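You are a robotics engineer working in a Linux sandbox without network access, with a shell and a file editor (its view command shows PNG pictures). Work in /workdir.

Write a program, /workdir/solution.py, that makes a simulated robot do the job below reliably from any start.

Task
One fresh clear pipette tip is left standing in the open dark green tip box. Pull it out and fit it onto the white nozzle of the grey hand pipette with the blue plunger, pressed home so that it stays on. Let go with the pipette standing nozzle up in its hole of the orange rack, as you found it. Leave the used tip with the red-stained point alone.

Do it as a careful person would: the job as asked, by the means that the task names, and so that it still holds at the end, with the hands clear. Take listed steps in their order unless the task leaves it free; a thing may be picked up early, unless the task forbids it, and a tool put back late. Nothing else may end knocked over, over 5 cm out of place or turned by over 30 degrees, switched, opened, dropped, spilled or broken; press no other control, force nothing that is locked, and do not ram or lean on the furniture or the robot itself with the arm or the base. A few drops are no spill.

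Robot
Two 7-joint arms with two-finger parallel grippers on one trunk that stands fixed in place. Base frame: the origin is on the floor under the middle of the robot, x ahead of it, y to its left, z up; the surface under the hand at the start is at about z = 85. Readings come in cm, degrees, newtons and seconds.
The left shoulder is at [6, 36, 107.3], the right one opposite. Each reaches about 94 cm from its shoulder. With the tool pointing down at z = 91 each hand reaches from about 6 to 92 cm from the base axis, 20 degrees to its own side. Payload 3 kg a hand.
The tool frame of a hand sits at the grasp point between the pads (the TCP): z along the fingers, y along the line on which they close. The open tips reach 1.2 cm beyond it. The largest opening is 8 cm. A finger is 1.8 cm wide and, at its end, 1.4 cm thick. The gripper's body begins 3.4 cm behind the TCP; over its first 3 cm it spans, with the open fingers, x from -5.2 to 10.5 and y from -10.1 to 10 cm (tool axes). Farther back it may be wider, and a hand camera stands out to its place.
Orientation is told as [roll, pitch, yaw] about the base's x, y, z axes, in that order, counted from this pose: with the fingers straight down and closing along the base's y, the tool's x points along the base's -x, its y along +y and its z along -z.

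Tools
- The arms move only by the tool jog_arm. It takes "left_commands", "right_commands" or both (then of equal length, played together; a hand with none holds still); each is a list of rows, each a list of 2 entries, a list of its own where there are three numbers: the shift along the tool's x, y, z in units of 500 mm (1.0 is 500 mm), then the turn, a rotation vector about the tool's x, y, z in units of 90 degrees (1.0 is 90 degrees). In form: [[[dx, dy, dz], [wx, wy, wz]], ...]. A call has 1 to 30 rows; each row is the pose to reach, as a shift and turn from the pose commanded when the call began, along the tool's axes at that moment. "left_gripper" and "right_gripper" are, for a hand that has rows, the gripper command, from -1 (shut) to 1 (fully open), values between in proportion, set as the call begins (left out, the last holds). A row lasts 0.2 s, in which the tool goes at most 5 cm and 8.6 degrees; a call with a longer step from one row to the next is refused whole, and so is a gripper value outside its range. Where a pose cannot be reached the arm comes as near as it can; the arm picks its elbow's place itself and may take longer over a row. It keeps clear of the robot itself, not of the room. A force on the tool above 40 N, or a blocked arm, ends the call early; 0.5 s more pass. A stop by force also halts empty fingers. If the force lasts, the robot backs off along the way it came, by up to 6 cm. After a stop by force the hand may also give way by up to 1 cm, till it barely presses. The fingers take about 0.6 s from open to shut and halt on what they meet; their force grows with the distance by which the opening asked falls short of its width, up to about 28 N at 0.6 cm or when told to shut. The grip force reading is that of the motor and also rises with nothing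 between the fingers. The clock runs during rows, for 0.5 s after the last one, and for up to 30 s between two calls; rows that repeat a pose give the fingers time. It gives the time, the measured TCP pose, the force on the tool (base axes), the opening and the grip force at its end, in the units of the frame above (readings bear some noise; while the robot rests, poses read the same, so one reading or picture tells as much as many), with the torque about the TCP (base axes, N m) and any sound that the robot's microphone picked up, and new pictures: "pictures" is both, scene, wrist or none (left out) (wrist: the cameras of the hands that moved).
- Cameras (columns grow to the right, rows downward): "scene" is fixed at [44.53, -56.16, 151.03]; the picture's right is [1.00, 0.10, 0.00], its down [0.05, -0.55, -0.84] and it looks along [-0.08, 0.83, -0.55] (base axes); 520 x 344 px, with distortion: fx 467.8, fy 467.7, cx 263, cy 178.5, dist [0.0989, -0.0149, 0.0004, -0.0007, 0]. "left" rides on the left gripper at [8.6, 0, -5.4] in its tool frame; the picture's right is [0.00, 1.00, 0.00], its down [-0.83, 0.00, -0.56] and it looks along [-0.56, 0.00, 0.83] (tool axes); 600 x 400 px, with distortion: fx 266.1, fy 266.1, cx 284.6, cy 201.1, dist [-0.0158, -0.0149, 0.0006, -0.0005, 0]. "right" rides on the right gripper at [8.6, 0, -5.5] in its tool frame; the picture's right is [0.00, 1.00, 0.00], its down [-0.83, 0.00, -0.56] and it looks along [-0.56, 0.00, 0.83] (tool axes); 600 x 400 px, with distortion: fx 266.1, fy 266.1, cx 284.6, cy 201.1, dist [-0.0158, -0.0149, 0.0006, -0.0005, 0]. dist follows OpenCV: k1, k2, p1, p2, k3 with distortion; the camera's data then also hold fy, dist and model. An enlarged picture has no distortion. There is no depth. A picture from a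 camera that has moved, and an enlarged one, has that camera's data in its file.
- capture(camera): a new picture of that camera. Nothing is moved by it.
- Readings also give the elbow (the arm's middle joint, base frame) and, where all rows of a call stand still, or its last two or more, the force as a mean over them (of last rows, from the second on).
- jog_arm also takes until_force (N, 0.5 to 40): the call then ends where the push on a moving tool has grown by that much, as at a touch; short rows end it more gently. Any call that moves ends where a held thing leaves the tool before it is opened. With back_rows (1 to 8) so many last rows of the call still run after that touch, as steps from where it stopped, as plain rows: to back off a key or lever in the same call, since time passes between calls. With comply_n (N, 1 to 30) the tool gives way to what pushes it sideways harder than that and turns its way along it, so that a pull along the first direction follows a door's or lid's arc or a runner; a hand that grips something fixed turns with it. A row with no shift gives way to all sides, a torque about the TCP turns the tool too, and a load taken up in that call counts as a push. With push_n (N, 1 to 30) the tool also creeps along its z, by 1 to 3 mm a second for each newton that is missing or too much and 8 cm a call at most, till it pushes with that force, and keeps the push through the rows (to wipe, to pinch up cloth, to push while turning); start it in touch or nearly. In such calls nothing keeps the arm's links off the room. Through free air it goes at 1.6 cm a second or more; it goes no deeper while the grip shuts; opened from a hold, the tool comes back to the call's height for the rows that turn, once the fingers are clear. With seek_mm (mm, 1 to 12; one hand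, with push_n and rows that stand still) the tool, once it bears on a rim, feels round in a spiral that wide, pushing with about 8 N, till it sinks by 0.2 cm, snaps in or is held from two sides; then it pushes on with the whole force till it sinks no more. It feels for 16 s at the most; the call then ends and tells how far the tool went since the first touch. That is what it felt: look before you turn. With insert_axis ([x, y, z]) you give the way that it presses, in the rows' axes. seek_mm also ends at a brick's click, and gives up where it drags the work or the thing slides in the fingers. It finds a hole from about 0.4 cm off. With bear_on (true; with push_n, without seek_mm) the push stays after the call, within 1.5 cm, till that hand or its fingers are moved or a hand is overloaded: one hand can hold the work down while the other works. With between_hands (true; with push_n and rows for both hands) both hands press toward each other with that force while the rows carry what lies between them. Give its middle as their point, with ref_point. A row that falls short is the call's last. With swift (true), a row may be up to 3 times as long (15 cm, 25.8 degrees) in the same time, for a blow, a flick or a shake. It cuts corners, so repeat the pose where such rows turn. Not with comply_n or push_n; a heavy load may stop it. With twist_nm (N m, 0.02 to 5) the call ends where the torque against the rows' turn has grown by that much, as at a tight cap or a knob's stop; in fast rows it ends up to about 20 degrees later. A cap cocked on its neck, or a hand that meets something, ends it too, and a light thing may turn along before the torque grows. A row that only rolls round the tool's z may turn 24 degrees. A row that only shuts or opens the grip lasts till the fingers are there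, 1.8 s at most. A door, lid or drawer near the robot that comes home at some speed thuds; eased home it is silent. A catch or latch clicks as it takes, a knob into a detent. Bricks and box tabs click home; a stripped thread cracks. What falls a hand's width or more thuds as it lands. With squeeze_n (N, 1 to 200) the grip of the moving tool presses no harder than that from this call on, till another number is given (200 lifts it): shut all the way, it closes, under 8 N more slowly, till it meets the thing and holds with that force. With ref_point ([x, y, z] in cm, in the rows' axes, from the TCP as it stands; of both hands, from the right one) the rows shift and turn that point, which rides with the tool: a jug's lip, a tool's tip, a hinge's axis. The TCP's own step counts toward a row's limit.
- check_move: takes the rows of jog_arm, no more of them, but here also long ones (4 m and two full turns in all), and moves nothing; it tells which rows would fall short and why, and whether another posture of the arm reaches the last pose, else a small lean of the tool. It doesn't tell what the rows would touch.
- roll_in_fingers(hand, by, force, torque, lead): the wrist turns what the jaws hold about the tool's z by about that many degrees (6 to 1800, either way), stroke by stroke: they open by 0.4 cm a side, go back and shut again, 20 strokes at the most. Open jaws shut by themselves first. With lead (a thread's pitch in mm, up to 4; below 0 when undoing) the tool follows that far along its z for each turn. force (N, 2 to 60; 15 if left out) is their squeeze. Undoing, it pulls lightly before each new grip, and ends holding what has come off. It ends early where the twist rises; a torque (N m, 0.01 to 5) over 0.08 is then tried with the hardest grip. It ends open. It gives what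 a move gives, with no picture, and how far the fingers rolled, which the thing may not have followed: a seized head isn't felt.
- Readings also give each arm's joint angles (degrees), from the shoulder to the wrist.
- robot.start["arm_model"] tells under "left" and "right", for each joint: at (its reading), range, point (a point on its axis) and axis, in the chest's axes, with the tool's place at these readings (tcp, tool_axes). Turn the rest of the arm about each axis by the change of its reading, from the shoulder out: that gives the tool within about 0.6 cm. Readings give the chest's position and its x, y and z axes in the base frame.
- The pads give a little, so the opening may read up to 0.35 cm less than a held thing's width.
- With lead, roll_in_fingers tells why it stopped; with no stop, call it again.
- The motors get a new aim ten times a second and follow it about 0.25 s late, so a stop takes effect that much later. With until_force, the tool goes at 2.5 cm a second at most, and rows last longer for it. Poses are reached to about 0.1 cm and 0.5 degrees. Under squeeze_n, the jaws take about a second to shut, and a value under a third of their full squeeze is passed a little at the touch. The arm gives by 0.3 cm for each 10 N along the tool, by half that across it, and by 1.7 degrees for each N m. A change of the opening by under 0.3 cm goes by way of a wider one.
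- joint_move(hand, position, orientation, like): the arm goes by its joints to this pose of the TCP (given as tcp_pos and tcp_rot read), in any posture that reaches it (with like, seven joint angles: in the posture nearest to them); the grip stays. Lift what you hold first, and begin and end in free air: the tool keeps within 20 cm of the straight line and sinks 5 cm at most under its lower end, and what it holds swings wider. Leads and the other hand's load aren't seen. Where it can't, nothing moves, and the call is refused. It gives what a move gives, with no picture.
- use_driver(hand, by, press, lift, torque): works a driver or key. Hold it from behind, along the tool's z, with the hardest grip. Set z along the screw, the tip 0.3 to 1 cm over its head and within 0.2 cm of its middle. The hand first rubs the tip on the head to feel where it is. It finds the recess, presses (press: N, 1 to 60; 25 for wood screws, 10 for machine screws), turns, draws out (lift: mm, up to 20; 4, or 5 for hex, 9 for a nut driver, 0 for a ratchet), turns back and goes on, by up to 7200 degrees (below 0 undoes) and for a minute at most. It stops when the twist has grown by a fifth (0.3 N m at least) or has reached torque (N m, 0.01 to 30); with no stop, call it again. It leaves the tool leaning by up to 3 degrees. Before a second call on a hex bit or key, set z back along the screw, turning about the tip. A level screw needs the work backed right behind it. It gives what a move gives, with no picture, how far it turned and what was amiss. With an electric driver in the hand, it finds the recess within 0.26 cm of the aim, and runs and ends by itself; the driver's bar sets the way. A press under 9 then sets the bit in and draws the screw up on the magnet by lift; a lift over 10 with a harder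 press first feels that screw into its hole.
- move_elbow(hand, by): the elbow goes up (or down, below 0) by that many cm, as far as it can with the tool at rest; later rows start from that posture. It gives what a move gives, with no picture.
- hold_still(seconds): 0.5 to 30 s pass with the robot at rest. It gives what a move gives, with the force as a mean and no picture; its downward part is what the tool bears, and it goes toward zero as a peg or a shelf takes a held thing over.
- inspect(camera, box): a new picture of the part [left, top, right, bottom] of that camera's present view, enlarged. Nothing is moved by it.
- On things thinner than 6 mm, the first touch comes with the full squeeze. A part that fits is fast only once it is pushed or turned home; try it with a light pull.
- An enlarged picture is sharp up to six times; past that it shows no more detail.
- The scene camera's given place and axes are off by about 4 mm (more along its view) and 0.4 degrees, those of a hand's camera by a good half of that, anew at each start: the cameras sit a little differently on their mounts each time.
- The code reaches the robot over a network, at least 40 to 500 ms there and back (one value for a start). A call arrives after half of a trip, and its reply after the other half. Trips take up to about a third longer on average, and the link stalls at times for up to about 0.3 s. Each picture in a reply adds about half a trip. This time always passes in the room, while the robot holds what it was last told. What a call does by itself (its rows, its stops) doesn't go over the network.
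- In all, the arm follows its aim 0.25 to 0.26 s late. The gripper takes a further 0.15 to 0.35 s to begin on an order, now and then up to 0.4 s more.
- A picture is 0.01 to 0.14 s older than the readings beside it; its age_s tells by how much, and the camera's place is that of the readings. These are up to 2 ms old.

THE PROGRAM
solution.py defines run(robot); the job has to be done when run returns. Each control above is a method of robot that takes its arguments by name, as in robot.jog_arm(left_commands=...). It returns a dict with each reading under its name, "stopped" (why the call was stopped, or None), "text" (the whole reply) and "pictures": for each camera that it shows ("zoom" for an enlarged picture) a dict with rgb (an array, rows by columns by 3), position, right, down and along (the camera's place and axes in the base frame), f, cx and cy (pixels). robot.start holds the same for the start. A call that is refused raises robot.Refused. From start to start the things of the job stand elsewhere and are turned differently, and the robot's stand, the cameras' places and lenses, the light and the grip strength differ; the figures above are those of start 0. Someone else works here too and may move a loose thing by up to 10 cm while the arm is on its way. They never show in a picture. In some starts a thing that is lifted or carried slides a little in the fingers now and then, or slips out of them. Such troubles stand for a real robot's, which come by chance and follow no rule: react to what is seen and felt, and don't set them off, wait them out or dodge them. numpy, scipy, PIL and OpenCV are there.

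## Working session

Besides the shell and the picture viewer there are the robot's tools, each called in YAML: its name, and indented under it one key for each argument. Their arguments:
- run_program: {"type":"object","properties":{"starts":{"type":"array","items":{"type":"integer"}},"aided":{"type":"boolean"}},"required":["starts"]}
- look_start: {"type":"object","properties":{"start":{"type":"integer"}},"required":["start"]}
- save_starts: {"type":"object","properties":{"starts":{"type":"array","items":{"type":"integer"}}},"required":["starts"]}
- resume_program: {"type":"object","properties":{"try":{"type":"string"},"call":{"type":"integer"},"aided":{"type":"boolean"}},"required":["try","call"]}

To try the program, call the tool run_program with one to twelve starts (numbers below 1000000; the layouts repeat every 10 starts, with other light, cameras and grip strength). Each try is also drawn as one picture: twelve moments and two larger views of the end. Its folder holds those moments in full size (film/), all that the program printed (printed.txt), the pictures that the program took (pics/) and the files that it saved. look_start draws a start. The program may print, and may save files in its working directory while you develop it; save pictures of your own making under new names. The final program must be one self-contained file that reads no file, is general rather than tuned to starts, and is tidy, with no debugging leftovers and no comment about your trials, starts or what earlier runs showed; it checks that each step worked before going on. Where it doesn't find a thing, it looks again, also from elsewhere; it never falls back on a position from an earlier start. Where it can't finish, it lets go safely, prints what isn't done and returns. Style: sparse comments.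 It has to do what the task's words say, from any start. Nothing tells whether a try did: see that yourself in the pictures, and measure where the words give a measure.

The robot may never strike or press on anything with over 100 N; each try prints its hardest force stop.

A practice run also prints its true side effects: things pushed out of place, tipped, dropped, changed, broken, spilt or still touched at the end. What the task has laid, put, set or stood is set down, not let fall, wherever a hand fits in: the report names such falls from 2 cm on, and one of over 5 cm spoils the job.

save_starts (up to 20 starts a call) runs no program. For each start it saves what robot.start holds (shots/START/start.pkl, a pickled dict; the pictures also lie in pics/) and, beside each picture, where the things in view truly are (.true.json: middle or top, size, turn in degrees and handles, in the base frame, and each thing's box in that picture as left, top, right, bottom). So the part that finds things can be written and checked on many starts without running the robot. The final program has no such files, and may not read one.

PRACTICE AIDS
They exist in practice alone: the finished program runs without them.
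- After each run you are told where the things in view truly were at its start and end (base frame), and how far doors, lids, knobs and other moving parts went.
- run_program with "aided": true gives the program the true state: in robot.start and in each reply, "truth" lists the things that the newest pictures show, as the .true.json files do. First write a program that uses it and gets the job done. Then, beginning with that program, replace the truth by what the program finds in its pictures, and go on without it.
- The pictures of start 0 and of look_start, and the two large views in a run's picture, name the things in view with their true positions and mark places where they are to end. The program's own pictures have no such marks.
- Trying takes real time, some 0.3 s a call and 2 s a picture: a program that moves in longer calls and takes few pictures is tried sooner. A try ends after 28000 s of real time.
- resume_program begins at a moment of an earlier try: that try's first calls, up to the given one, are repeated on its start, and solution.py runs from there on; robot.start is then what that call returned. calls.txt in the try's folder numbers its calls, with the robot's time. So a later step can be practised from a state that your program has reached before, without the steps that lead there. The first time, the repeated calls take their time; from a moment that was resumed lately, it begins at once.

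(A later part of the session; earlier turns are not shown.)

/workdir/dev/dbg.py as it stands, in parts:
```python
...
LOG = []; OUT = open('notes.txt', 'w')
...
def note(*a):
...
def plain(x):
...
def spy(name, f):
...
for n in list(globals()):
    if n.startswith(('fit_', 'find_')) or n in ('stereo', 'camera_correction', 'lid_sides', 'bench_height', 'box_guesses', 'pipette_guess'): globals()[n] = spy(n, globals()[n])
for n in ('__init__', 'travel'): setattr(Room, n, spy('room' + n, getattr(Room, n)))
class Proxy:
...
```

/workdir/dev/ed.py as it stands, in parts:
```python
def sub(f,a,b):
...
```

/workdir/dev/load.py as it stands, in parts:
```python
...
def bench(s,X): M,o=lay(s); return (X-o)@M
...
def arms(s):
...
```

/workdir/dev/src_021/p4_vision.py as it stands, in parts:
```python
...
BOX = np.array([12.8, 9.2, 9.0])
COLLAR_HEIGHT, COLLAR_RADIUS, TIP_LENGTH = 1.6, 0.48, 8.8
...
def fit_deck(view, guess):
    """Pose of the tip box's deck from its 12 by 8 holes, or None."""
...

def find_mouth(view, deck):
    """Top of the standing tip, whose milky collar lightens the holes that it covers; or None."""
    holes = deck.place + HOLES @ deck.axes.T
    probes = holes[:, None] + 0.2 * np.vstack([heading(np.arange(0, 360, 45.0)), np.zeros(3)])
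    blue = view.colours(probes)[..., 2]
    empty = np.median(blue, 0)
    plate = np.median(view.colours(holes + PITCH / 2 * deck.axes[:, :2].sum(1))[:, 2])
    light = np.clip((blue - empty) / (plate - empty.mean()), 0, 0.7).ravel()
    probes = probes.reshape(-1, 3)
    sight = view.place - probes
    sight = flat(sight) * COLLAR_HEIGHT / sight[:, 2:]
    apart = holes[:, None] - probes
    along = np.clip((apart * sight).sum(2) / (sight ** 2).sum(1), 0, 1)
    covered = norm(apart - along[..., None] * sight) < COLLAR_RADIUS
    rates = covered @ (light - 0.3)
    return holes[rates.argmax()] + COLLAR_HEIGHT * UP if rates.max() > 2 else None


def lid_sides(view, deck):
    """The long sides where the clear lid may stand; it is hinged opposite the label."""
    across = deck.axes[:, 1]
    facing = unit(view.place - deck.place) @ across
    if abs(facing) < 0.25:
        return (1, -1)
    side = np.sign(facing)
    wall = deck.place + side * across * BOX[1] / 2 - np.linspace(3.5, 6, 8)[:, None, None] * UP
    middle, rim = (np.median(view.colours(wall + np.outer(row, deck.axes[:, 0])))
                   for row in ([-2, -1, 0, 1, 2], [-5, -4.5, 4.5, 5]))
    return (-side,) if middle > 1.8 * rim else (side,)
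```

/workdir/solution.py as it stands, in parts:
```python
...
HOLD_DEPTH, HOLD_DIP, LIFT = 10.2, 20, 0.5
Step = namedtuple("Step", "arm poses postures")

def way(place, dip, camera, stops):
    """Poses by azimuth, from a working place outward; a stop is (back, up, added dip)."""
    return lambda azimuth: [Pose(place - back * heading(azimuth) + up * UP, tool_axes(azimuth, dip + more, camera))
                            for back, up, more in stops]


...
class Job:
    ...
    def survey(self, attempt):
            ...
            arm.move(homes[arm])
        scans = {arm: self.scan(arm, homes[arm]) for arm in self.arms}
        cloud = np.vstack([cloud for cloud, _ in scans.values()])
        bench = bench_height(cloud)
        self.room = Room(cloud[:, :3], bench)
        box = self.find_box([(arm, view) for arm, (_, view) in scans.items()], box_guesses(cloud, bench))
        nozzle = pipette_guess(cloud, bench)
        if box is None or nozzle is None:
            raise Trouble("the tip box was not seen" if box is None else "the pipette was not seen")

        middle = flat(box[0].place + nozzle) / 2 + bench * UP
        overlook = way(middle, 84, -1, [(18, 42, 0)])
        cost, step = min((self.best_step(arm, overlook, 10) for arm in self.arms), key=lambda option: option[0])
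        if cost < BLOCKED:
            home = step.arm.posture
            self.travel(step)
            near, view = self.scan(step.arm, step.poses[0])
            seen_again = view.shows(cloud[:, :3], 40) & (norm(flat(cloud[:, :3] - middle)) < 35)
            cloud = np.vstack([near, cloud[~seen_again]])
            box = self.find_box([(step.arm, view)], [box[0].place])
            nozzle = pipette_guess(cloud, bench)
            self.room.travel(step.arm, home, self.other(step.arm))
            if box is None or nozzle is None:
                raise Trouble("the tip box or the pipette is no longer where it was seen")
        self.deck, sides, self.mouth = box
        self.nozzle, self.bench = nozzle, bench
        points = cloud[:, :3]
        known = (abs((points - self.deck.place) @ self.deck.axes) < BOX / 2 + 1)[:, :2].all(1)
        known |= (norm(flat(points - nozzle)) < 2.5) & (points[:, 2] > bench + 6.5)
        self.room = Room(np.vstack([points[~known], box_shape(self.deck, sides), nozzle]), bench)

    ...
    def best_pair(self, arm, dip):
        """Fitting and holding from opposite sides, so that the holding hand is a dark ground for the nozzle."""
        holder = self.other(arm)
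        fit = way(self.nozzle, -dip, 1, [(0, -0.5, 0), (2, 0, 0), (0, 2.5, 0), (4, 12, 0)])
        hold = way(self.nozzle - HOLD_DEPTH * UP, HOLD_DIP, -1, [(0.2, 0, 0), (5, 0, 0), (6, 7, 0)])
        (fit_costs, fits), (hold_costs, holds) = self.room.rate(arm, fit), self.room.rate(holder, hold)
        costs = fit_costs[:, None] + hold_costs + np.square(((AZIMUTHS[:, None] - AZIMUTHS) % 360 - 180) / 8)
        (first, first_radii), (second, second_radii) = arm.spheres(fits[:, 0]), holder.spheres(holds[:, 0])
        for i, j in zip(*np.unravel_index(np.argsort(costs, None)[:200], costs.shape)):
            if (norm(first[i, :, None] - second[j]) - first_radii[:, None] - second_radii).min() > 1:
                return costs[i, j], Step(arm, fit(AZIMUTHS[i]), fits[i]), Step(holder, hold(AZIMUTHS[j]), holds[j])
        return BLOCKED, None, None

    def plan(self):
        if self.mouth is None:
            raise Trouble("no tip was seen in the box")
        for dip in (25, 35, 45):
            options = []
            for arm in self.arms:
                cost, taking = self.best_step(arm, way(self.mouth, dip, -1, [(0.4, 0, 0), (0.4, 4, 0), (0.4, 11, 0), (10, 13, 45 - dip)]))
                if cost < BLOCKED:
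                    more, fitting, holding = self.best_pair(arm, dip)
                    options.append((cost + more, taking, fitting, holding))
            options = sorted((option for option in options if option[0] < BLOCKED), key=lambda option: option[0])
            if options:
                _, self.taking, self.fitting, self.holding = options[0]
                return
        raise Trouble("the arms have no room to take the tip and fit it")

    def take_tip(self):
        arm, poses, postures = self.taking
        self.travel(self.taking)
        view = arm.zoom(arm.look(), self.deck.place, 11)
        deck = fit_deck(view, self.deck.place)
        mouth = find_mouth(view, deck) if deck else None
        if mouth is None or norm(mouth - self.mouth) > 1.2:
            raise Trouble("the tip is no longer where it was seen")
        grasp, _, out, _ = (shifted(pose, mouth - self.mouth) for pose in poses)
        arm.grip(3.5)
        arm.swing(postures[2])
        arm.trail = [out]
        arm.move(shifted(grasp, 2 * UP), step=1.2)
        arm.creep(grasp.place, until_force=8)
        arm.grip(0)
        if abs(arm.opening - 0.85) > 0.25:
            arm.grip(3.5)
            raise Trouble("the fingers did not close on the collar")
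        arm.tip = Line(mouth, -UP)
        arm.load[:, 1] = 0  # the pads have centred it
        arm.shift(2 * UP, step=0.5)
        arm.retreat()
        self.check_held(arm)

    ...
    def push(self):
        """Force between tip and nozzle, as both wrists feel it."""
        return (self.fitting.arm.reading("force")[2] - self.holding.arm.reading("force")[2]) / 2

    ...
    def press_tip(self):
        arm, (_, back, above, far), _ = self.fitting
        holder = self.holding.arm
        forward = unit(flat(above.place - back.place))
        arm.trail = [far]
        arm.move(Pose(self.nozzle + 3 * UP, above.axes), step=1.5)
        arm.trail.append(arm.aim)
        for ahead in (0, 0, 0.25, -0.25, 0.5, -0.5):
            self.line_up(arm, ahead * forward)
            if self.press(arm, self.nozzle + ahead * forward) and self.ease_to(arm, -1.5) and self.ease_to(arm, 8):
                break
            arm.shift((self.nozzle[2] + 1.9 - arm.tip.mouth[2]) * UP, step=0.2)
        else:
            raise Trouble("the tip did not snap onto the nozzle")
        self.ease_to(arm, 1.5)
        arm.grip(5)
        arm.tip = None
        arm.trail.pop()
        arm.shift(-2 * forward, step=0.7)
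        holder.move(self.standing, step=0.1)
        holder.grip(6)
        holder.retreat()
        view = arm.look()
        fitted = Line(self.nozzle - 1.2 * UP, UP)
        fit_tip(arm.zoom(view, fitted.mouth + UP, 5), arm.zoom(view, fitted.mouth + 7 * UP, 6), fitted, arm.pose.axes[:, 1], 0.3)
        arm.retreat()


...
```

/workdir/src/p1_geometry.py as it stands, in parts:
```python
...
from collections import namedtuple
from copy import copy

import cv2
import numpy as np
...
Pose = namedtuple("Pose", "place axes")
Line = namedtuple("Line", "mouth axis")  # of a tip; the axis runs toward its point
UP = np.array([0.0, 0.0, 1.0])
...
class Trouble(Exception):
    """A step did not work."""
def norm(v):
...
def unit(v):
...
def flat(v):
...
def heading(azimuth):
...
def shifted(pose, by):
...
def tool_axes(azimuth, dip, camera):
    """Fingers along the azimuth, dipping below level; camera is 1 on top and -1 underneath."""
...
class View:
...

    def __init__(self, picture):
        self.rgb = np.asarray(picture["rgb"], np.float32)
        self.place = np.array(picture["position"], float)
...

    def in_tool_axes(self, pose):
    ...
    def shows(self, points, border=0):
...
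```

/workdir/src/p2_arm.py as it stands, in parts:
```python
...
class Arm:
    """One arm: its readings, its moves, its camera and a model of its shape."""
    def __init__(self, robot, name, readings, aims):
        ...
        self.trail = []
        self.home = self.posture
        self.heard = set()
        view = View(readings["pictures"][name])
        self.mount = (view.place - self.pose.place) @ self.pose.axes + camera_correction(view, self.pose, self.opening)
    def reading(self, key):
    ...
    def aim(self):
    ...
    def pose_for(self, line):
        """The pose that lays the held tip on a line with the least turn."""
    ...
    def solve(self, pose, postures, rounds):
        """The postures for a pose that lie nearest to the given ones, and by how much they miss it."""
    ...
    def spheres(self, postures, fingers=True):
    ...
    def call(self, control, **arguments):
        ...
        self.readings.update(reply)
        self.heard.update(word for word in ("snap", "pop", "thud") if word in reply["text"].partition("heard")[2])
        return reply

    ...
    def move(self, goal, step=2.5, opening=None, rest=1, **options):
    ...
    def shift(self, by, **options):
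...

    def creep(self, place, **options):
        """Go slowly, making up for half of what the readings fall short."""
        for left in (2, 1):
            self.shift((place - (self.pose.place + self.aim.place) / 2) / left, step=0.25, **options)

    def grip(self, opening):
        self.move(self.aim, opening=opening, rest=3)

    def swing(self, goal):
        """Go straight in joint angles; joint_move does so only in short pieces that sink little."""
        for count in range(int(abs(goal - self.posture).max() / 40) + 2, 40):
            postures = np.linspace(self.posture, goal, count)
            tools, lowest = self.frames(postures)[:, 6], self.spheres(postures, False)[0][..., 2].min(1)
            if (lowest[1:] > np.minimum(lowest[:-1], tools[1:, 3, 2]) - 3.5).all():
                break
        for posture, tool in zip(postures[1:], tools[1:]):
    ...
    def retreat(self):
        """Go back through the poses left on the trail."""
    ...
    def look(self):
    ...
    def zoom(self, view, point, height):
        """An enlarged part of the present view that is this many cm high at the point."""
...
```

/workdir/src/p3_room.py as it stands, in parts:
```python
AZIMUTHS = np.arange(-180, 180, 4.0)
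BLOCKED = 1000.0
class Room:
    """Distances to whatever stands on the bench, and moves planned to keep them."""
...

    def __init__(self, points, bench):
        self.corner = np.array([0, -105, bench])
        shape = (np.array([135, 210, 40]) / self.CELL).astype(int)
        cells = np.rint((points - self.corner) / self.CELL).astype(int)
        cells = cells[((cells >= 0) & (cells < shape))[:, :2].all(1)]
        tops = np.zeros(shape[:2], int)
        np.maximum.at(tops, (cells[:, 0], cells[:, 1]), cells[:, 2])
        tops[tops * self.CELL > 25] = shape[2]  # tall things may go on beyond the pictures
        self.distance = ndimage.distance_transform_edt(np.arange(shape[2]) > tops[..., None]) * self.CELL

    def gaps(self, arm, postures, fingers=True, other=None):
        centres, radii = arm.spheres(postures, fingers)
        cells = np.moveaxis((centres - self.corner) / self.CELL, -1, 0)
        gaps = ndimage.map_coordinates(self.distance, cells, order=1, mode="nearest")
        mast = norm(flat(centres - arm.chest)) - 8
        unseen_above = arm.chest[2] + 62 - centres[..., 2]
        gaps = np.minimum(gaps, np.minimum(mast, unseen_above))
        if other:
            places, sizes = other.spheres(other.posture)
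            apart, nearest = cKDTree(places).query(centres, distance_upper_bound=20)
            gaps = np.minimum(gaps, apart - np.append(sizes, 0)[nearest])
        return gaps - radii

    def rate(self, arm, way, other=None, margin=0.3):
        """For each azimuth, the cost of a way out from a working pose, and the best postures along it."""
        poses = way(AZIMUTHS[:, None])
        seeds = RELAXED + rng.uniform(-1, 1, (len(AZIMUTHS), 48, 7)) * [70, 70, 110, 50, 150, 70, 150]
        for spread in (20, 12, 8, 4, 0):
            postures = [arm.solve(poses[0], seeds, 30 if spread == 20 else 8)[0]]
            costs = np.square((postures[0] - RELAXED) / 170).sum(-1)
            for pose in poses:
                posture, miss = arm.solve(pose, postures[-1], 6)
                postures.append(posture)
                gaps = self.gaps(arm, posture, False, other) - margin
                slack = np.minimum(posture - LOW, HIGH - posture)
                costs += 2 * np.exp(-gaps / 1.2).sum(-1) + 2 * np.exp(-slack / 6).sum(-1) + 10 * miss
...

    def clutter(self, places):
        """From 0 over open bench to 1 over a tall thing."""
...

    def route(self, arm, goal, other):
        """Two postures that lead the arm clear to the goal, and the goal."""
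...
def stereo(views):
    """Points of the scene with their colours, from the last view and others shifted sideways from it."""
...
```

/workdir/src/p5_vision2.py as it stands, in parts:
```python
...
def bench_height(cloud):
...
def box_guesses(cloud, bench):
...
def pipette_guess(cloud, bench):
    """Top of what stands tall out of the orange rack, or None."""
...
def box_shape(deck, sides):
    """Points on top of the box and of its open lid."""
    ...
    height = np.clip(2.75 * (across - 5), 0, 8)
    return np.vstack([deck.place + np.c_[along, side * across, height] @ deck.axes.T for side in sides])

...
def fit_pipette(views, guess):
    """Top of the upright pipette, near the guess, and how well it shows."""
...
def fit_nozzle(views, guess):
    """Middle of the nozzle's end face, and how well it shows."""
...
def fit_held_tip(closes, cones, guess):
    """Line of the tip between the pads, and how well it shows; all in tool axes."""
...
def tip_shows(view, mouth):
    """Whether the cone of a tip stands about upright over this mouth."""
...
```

```bash
cd /workdir; python - <<'E'
exec(open('/workdir/dev/ed.py').read())
f='src/p2_arm.py'
sub(f,'''        self.heard.update(word for word in ("snap", "pop", "thud") if word in reply["text"].partition("heard")[2])\n''','')
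sub(f,"        self.heard = set()\n","")
sub(f,'''    def creep(self, place, **options):
        """Go slowly, making up for half of what the readings fall short."""
        for left in (2, 1):
            self.shift((place - (self.pose.place + self.aim.place) / 2) / left, step=0.25, **options)
''','''    def creep(self, place, **options):
        """Go slowly, making up for half of what the readings fall short."""
        for left in (2, 1):
            self.shift((place - (self.pose.place + self.aim.place) / 2) / left, step=0.1, **options)

    def feel_down(self, place):
        """Creep down to a place, or to just above what is met on the way."""
        try:
            self.creep(place, until_force=5)
        except Trouble:
            for _ in range(8):
                self.shift(0.08 * UP, rest=3)
                if self.reading("force")[2] < 1.5:
                    break
''')
f='src/p3_room.py'
s=open(f).read()
a=s.index('    def __init__'); b=s.index('    def rate')
s=s[:a]+'''    def __init__(self, points, bench):
        self.corner = np.array([0, -105, bench])
        self.tops = np.zeros((225, 350), int)
        self.add(points + 50 * UP * (points[:, 2:] > bench + 25))  # tall things may go on beyond the pictures

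    def add(self, points):
        cells = np.rint((points - self.corner) / self.CELL).astype(int)
        cells = cells[((cells[:, :2] >= 0) & (cells[:, :2] < self.tops.shape)).all(1)]
        np.maximum.at(self.tops, (cells[:, 0], cells[:, 1]), cells[:, 2])
        self.distances = ndimage.distance_transform_edt(np.arange(80) > self.tops[..., None]) * self.CELL

    def distance(self, places):
        cells = np.moveaxis((places - self.corner) / self.CELL, -1, 0)
        return ndimage.map_coordinates(self.distances, cells, order=1, mode="nearest")

    def clutter(self, places):
        """From 0 over open bench to 1 over a tall thing."""
        return 1 - self.distance(flat(places) + (self.corner[2] + 10) * UP) / 10

    def gaps(self, arm, postures, fingers=True, other=None):
        centres, radii = arm.spheres(postures, fingers)
        mast = norm(flat(centres - arm.chest)) - 8
        unseen_above = arm.chest[2] + 62 - centres[..., 2]
        gaps = np.minimum(self.distance(centres), np.minimum(mast, unseen_above))
        if other:
            places, sizes = other.spheres(other.posture)
            apart, nearest = cKDTree(places).query(centres, distance_upper_bound=20)
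            gaps = np.minimum(gaps, apart - np.append(sizes, 0)[nearest])
        return gaps - radii

    def allows(self, arm, pose, other):
        posture, miss = arm.solve(pose, arm.posture, 10)
        return miss < 0.2 and self.gaps(arm, posture, False, other).min() > 0.2

'''+s[b:]
a=s.rindex('    def clutter'); b=s.index('    def route')
s=s[:a]+s[b:]
open(f,'w').write(s)
f='src/p4_vision.py'
sub(f,'''        return (1, -1)
''','''        return [across, -across]
''')
sub(f,'''    side = np.sign(facing)
    wall = deck.place + side * across * BOX[1] / 2''','''    front = np.sign(facing) * across
    wall = deck.place + front * BOX[1] / 2''')
sub(f,"return (-side,) if middle > 1.8 * rim else (side,)","return [-front if middle > 1.8 * rim else front]")
sub('src/p5_vision2.py',"np.c_[along, side * across, height] @ deck.axes.T for side in sides","np.c_[along, across, height] @ [deck.axes[:, 0], side, UP] for side in sides")
f='dev/dbg.py'
sub(f,"('__init__', 'travel')","('__init__', 'add', 'route')")
sub(f,"('stereo',","('stereo', 'tip_shows', 'new_streaks',")
E
cat > src/p6_job.py <<'E'
HOLD_DEPTH, HOLD_DIP, LIFT = 10.2, 20, 0.5
SEAT_DEPTH = 0.7
Step = namedtuple("Step", "arm poses postures")


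def way(place, dip, camera, stops):
    """Poses by azimuth, from a working place outward; a stop is (back, up, added dip)."""
    return lambda azimuth: [Pose(place - back * heading(azimuth) + up * UP, tool_axes(azimuth, dip + more, camera))
                            for back, up, more in stops]


def stands(tip):
    return tip.axis[2] < -0.97


def taking_way(tip, slant):
    """To the collar, with the fingers slanted toward the tip's point and the camera on that side."""
    if stands(tip):
        return way(tip.mouth, slant, -1, [(0.5, 0, 0), (0.5, 4, 0), (0.5, 11, 0), (10, 13, 45 - slant)])
    azimuth = np.degrees(np.arctan2(tip.axis[1], tip.axis[0]))
    dip = 90 - slant - np.degrees(np.arcsin(tip.axis[2]))
    place = tip.mouth + 0.7 * tip.axis - 0.5 * tool_axes(azimuth, dip, 1)[:, 2]
    poses = way(place, dip, 1, [(0, 0, 0), (0, 4, 0), (0, 11, 0), (0, 15, 0)])
    return lambda azimuths: poses(np.full_like(azimuths, azimuth))


def ring(pose):
    """Five poses round this one in the plane of the camera's picture, and the pose itself."""
    plane = np.array([[0, 1, 0], [0.83, 0, 0.56]]) @ pose.axes.T
    return [shifted(pose, radius * heading(angle)[:2] @ plane)
            for angle, radius in ((295, 5), (210, 4), (150, 6), (65, 4.5), (0, 6.5), (0, 0))]


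class Job:
    def __init__(self, robot):
        readings, aims = dict(robot.start), {}
        self.arms = [Arm(robot, name, readings, aims) for name in ("right", "left")]
        self.room = self.bench = self.deck = self.tip = self.nozzle = None
        self.taking = self.fitting = self.holding = None
        self.lookouts = []  # with what they showed while the tip stood in the box
        self.standing_height = None  # of the hand that holds the pipette
        self.done = False

    @property
    def carrier(self):
        return next((arm for arm in self.arms if arm.has_tip), None)

    def other(self, arm):
        return self.arms[arm is self.arms[0]]

    def travel(self, arm, goal):
        if abs(goal - arm.posture).max() > 4:
            for posture in self.room.route(arm, goal, self.other(arm)):
                arm.swing(posture)

    def approach(self, step):
        self.travel(step.arm, step.postures[-1])

    def scan(self, arm, pose):
        views = []
        for stop in ring(pose):
            arm.move(stop, step=3.5)
            views.append(arm.look())
        return Step(arm, [pose], [arm.posture]), views

    def measure(self, views):
        cloud = stereo(views)
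        for arm in self.arms:
            cloud = cloud[norm(flat(cloud[:, :3] - arm.shoulder)) > 18]
            for centre, radius in zip(*arm.spheres(arm.posture)):
                cloud = cloud[norm(cloud[:, :3] - centre) > radius + 3]
        return cloud

    def find_things(self, lookouts, cloud, guesses):
        """Locate pipette, box and standing tip; returns the sides where the lid may be."""
        self.nozzle = pipette_guess(cloud, self.bench)
        if self.nozzle is None:
            raise Trouble("the pipette was not seen in its rack")
        for guess, (step, views) in product(guesses, lookouts):
            if views[-1].shows(guess, 15):
                close = step.arm.zoom(views[-1], guess - 2 * UP, 20)
                deck = fit_deck(close, guess)
                if deck:
                    self.deck, self.tip = deck, find_standing_tip(close, deck)
                    return lid_sides(close, deck)
        raise Trouble("the tip box was not seen")

    def survey(self, attempt):
        """Map the bench from near the shoulders, and then more closely from above the work."""
        for arm in self.arms:
            inward = arm.side * (18, 18, 32, 4)[attempt % 4]
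            arm.move(Pose(arm.shoulder + 27 * heading(inward / 2) + 24 * UP, tool_axes(inward, 70, -1)))
            arm.home = arm.posture
        lookouts = [self.scan(arm, arm.aim) for arm in self.arms]
        cloud = np.vstack([self.measure(views) for _, views in lookouts])
        self.bench = bench_height(cloud)
        self.room = Room(cloud[:, :3], self.bench)
        sides = self.find_things(lookouts, cloud, box_guesses(cloud, self.bench))

        middle = flat(self.deck.place + self.nozzle) / 2 + self.bench * UP
        overlook = way(middle, 84, -1, [(18, 42, 0)])
        cost, step = min((self.best_step(arm, overlook, 10) for arm in self.arms), key=lambda option: option[0])
        if cost < BLOCKED:
            self.approach(step)
            step, views = self.scan(step.arm, step.poses[0])
            lookouts.insert(0, (step, views))
            seen_again = views[-1].shows(cloud[:, :3], 40) & (norm(flat(cloud[:, :3] - middle)) < 35)
            cloud = np.vstack([self.measure(views), cloud[~seen_again]])
            sides = min(sides, self.find_things(lookouts[:1], cloud, [self.deck.place]), key=len)
            self.travel(step.arm, step.arm.home)
        if self.tip:
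            self.lookouts = lookouts

        points = cloud[:, :3]
        known = (abs((points - self.deck.place) @ self.deck.axes) < BOX / 2 + 1)[:, :2].all(1)
        known |= (norm(flat(points - self.nozzle)) < 2.5) & (points[:, 2] > self.bench + 6.5)
        self.room = Room(points[~known], self.bench)
        self.room.add(np.vstack([box_shape(self.deck, sides), self.nozzle]))

    def search(self):
        """Look for a dropped tip, as something new in the views of the bench."""
        for step, before in self.lookouts:
            arm, pose = step.arm, step.poses[0]
            self.approach(step)
            for guess in new_streaks(before, self.scan(arm, pose)[1], self.bench):
                self.tip = self.tip or self.study_loose_tip(arm, ring(pose)[2:5:2], guess)
            self.travel(arm, arm.home)
            if self.tip:
                return
        raise Trouble("the fresh tip was not seen")

    def study_loose_tip(self, arm, poses, guess):
        views = []
        for pose in poses:
            arm.move(pose)
            views.append(arm.zoom(arm.look(), guess.mouth + TIP_LENGTH / 2 * guess.axis, 13))
        return fit_loose_tip(views, guess)

    def best_step(self, arm, route, margin=0.3):
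        costs, postures = self.room.rate(arm, route, self.other(arm), margin)
        return costs.min(), Step(arm, route(AZIMUTHS[costs.argmin()]), postures[costs.argmin()])

    def best_pair(self, arm, slant, coming_from):
        """Fitting and holding from opposite sides, so that the holding hand is a dark ground for the nozzle."""
        holder = self.other(arm)
        fit = way(self.nozzle, -slant, 1, [(0.2, -0.5, 0), (3, 0, 0), (0.2, 4, 0), (4, 12, 0)])
        hold = way(self.nozzle - HOLD_DEPTH * UP, HOLD_DIP, -1, [(0.2, 0, 0), (5, 0, 0), (6, 7, 0)])
        (fit_costs, fits), (hold_costs, holds) = self.room.rate(arm, fit), self.room.rate(holder, hold)
        fit_costs += np.square(norm(fits[:, -1] - coming_from) / 80)
        costs = fit_costs[:, None] + hold_costs + np.square(((AZIMUTHS[:, None] - AZIMUTHS) % 360 - 180) / 8)
        (first, first_radii), (second, second_radii) = arm.spheres(fits[:, 0]), holder.spheres(holds[:, 0])
        for i, j in zip(*np.unravel_index(np.argsort(costs, None)[:200], costs.shape)):
            if (norm(first[i, :, None] - second[j]) - first_radii[:, None] - second_radii).min() > 1:
                return costs[i, j], Step(arm, fit(AZIMUTHS[i]), fits[i]), Step(holder, hold(AZIMUTHS[j]), holds[j])
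        return BLOCKED, None, None

    def options(self, slant):
        for arm in self.arms:
            cost, taking = self.best_step(arm, taking_way(self.tip, slant))
            if cost < BLOCKED:
                more, fitting, holding = self.best_pair(arm, slant, taking.postures[2])
                yield cost + more, taking, fitting, holding

    def plan(self):
        arm = self.carrier
        if arm:
            slant = min(np.degrees(np.arcsin(arm.load.axis[2])), 25)
            cost, self.fitting, self.holding = self.best_pair(arm, slant, self.taking.postures[2])
        else:
            for slant in (25, 32) if stands(self.tip) else (10, -10, 25):
                cost, *steps = min(self.options(slant), key=lambda option: option[0], default=[BLOCKED])
                if cost < BLOCKED:
                    self.taking, self.fitting, self.holding = steps
                    break
        if cost >= BLOCKED:
            raise Trouble("the arms have no room to take the tip and fit it")

    def take_tip(self):
        arm, poses, postures = self.taking
        self.approach(self.taking)
        if stands(self.tip):
            view = arm.zoom(arm.look(), self.deck.place, 11)
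            deck = fit_deck(view, self.deck.place)
            tip = deck and find_standing_tip(view, deck)
        else:
            sideways = 2 * poses[-1].axes[:, 1]
            tip = self.study_loose_tip(arm, [shifted(poses[-1], sideways), shifted(poses[-1], -sideways)], self.tip)
        if tip is None or norm(tip.mouth - self.tip.mouth) > 1.5:
            raise Trouble("the tip is no longer where it was seen")
        self.taking = Step(arm, [shifted(pose, tip.mouth - self.tip.mouth) for pose in poses], postures)
        grasp, _, out, _ = self.taking.poses
        arm.grip(3.5 if stands(tip) else 2.4)
        arm.swing(postures[2])
        arm.trail = [out]
        arm.move(shifted(grasp, 2 * UP), step=0.5, until_force=8)
        arm.feel_down(grasp.place)
        if norm(grasp.place - arm.pose.place) > 1.2:
            raise Trouble("the hand met something above the tip")
        arm.grip(0)
        if abs(arm.opening - 0.85) > 0.25:
            arm.grip(3.5)
            raise Trouble("the fingers did not close on the collar")
        between_pads = arm.pose.axes * [1, 0, 1]
        arm.load = Line((tip.mouth - arm.pose.place) @ between_pads, unit(tip.axis @ between_pads))
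        self.taken_from = tip
        arm.shift(2 * UP, step=0.5)
        arm.retreat()
        self.check_tip()

    def check_tip(self):
        if not self.carrier:
            raise Trouble("the tip has left the fingers")

    def check_barrel(self):
        if abs(self.holding.arm.opening - 2) > 0.35:
            raise Trouble("the pipette's barrel is not between the fingers")

    def hold_pipette(self):
        """It stands on its plunger, which would give way under the tip."""
        arm, (grasp, near, far), _ = self.holding
        self.approach(self.holding)
        arm.trail = [far]
        views = [arm.look()]
        arm.move(near, step=1.2, opening=6)
        views.append(arm.look())
        top, quality = fit_pipette(views, self.nozzle)
        if quality < 1 or norm(top - self.nozzle) > 1.5:
            raise Trouble("the pipette is no longer where it was seen")
        self.check_tip()
        grasp, near = (shifted(pose, top - self.nozzle) for pose in (grasp, near))
        arm.trail.append(near)
        arm.move(shifted(grasp, 0.3 * (near.place - grasp.place)), step=0.5, until_force=8)
        arm.creep(grasp.place, until_force=8)
        self.standing_height = arm.pose.place[2]
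        arm.grip(0)
        self.check_barrel()
        arm.shift(LIFT * UP, step=0.25)
        self.nozzle = top + LIFT * UP

    def stand_pipette(self):
        arm = self.holding.arm
        for _ in range(10):
            if arm.pose.place[2] < self.standing_height + 0.1 or arm.reading("force")[2] > 1.5:
                break
            arm.shift(-0.1 * UP, rest=4)
        arm.grip(6)
        self.standing_height = None
        arm.retreat()

    def push(self):
        """Force between tip and nozzle, as both wrists feel it."""
        return (self.fitting.arm.reading("force")[2] - self.holding.arm.reading("force")[2]) / 2

    def line_up(self, arm):
        """Find the nozzle, and how the tip lies in the fingers, from two places above it."""
        def over_nozzle(by):
            return shifted(arm.aim, self.nozzle + by - arm.tip.mouth)

        aside = [over_nozzle(3.8 * UP + side * arm.pose.axes[:, 1]) for side in (1.3, -1.3, 0)]
        first = next((pose for pose in aside if self.room.allows(arm, pose, self.holding.arm)), aside[-1])
        nozzles, collars, cones = [], [], []
        for pose in (first, over_nozzle(1.8 * UP)):
            arm.move(pose, step=0.5, until_force=6)
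            view = arm.look()
            self.check_tip()
            nozzles.append(arm.zoom(view, self.nozzle - 0.3 * UP, 3.2))
            for views, along, height in ((collars, 1.4, 4.5), (cones, 7, 6)):
                views.append(arm.zoom(view, arm.tip.mouth + along * arm.tip.axis, height).in_tool_axes(arm.pose))
        nozzle, quality = fit_nozzle(nozzles, self.nozzle)
        if quality < 0.9:
            raise Trouble("the nozzle was not seen under the tip")
        self.nozzle = nozzle
        load, quality = fit_held_tip(collars, cones, arm.load)
        if quality > 0.7:
            arm.load = load

    def press(self, arm, target):
        """Set the tip upright and creep down until it bears on something; tells whether it snapped home."""
        self.check_barrel()
        for share in (1, 0.5, 0):
            seated = arm.pose_for(Line(target - SEAT_DEPTH * UP, unit(share * UP + (1 - share) * arm.tip.axis)))
            if self.room.allows(arm, seated, self.holding.arm):
                break
        arm.move(shifted(seated, (SEAT_DEPTH + 1.5) * UP), step=0.1, rest=3)
        snapped = False
        for _ in range(40):
            self.check_tip()
            error = target - arm.tip.mouth
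            depth = error[2]
            if depth > 1.8 or self.push() > (9 if snapped else np.interp(depth, [-0.5, 0.5], [4, 13])):
                break
            steer = 0.4 * flat(error) if depth < -0.1 else 0
            snapped |= "snap" in arm.shift(steer - 0.15 * UP, step=0.08, rest=3)["text"]
        return snapped

    def ease_to(self, arm, push):
        """Move along the nozzle, by 1 cm at most; tells whether the push passed this value."""
        side = np.sign(self.push() - push)
        for _ in range(14):
            arm.shift(0.07 * side * UP, rest=4)
            if (self.push() - push) * side <= 0:
                return True
        return False

    def fit_tip(self):
        arm, (*_, above, far), _ = self.fitting
        forward = unit(flat(above.place - far.place))
        arm.trail = [far]
        arm.move(shifted(above, 1.5 * UP), step=1.2)
        arm.trail.append(above)
        for ahead in (0, 0, 0.2, -0.2, 0.4, -0.4):
            self.line_up(arm)
            snapped = self.press(arm, self.nozzle + ahead * forward)
            if snapped and self.ease_to(arm, -1.2) and self.ease_to(arm, 8):  # a light pull, then home again
                break
            arm.shift((self.nozzle[2] + 1.8 - arm.tip.mouth[2]) * UP, step=0.2)
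        else:
            raise Trouble("the tip did not snap onto the nozzle")
        self.ease_to(arm, 1.5)

    def let_go(self):
        arm, (seated, back, _, far), _ = self.fitting
        mouth = arm.tip.mouth
        arm.grip(5)
        arm.load, arm.trail = None, [far]
        self.room.add(mouth[None] + TIP_LENGTH * UP)
        arm.shift(flat(back.place - seated.place), step=0.7)
        self.stand_pipette()
        for pose in (arm.aim, shifted(arm.aim, (far.place - arm.aim.place) / 3)):
            arm.move(pose)
            if tip_shows(arm.zoom(arm.look(), mouth + 4 * UP, 8), mouth) > 0.55:
                self.done = True
        if not self.done:
            raise Trouble("the tip was not seen on the nozzle after letting go")

    def work(self, attempt):
        self.survey(attempt)
        if not (self.tip or self.carrier):
            self.search()
        self.plan()
        if not self.carrier:
            self.take_tip()
        self.approach(self.fitting)
        self.check_tip()
        self.hold_pipette()
        self.fit_tip()
        self.let_go()

    def back_off(self):
        """Leave the pipette standing and take both arms out of the way."""
        if self.standing_height is not None:
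            self.fitting.arm.retreat()
            self.stand_pipette()
        for arm in self.arms:
            arm.retreat()
        for arm in sorted(self.arms, key=lambda arm: arm.pose.place[2]):
            if not arm.has_tip:
                arm.load = None
            if self.room:
                self.travel(arm, arm.home)
            if not arm.load and arm.opening < 7.5:
                arm.grip(8)

    def put_back(self):
        """Set the held tip down where it was taken."""
        arm, (_, _, out, _), postures = self.taking
        self.approach(self.taking)
        arm.swing(postures[2])
        arm.trail = [out]
        rest = arm.pose_for(self.taken_from)
        for ahead in (0, 0.4, -0.4):
            goal = shifted(rest, ahead * flat(rest.axes[:, 2]))
            arm.move(shifted(goal, TIP_LENGTH * UP), step=0.5)
            arm.feel_down(goal.place)
            if norm(goal.place - arm.pose.place) < 2:
                break
        arm.grip(2.4)


def run(robot):
    job = Job(robot)

    def tried(step, *arguments):
        try:
            step(*arguments)
            return True
        except Trouble as trouble:
            print(f"{step.__name__}: {trouble}")
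            return False

    for attempt in range(8):
        tried(job.work, attempt)
        clear = any(tried(job.back_off) for _ in range(4))
        if job.done or not clear:
            break
    if job.carrier:
        any(tried(job.put_back) for _ in range(2))
        any(tried(job.back_off) for _ in range(4))
    print("The tip is on the nozzle." if job.done else "Not done: the fresh tip is not fitted on the pipette.")
E
python - <<'E'
exec(open('/workdir/dev/ed.py').read())
sub('src/p1_geometry.py','from copy import copy\n','from copy import copy\nfrom itertools import product\n')
f='src/p4_vision.py'
sub(f,'''def find_mouth(view, deck):
    """Top of the standing tip, whose''','''def find_standing_tip(view, deck):
    """The tip in the deck, whose''')
sub(f,"return holes[rates.argmax()] + COLLAR_HEIGHT * UP if","return Line(holes[rates.argmax()] + COLLAR_HEIGHT * UP, -UP) if")
sub('src/p6_job.py',"self.deck = self.tip = self.nozzle = None","self.deck = self.tip = self.taken_from = self.nozzle = None")
E
cat > dev/drop.py <<'E'


import os
TRUTH = {}
class Proxy(Proxy):
    dropped = False; carried = 0
    def __getattr__(s, name):
        g0 = super().__getattr__(name)
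        def g(**k):
            r = g0(**k)
            for x in r.get('truth', []):
                if x['name'] == 'fresh pipette tip': TRUTH.update(x)
            if name == 'joint_move' and k['hand'] == 'right' and 0.5 < r['right_gripper_width'] < 1.2 and not s.dropped:
                s.carried += 1
                if s.carried > int(s.start['right_tcp_pos'][0] * 100) % 7:
                    s.dropped = True; note('DROP')
                    s.jog_arm(right_commands=[[[0,0,0],[0,0,0]]]*2, right_gripper=-0.7)
                    r = s.jog_arm(right_commands=[[[0,0,0],[0,0,0]]]*2, right_gripper=-1)
            return r
        return g
E
cat > dev/cheat.py <<'E'


def true_line():
    note('TRUTH', TRUTH); t, y = np.radians(TRUTH['tilt']), TRUTH['yaw']
    ax = np.sin(t) * heading(np.float64(y)) + np.cos(t) * UP
    return Line(np.array(TRUTH['centre']) - 4.4 * ax, ax)
new_streaks = spy('new_streaks', lambda *a: [true_line()])
def fit_loose_tip(views, guess):
    LOG.append(('fit_loose_tip', plain((views, guess)), None)); raise RuntimeError('stop')
E
bash dev/build.sh dbg.py drop.py cheat.py; python - <<'E'
import pickle
print([(s,int(pickle.load(open(f'/workdir/shots/{s}/start.pkl','rb'))['right_tcp_pos'][0]*100)%7) for s in range(20)])
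E
```

```text
[(0, 3), (1, 0), (2, 2), (3, 0), (4, 5), (5, 1), (6, 1), (7, 2), (8, 2), (9, 2), (10, 0), (11, 2), (12, 0), (13, 6), (14, 2), (15, 5), (16, 0), (17, 2), (18, 5), (19, 6)]
```

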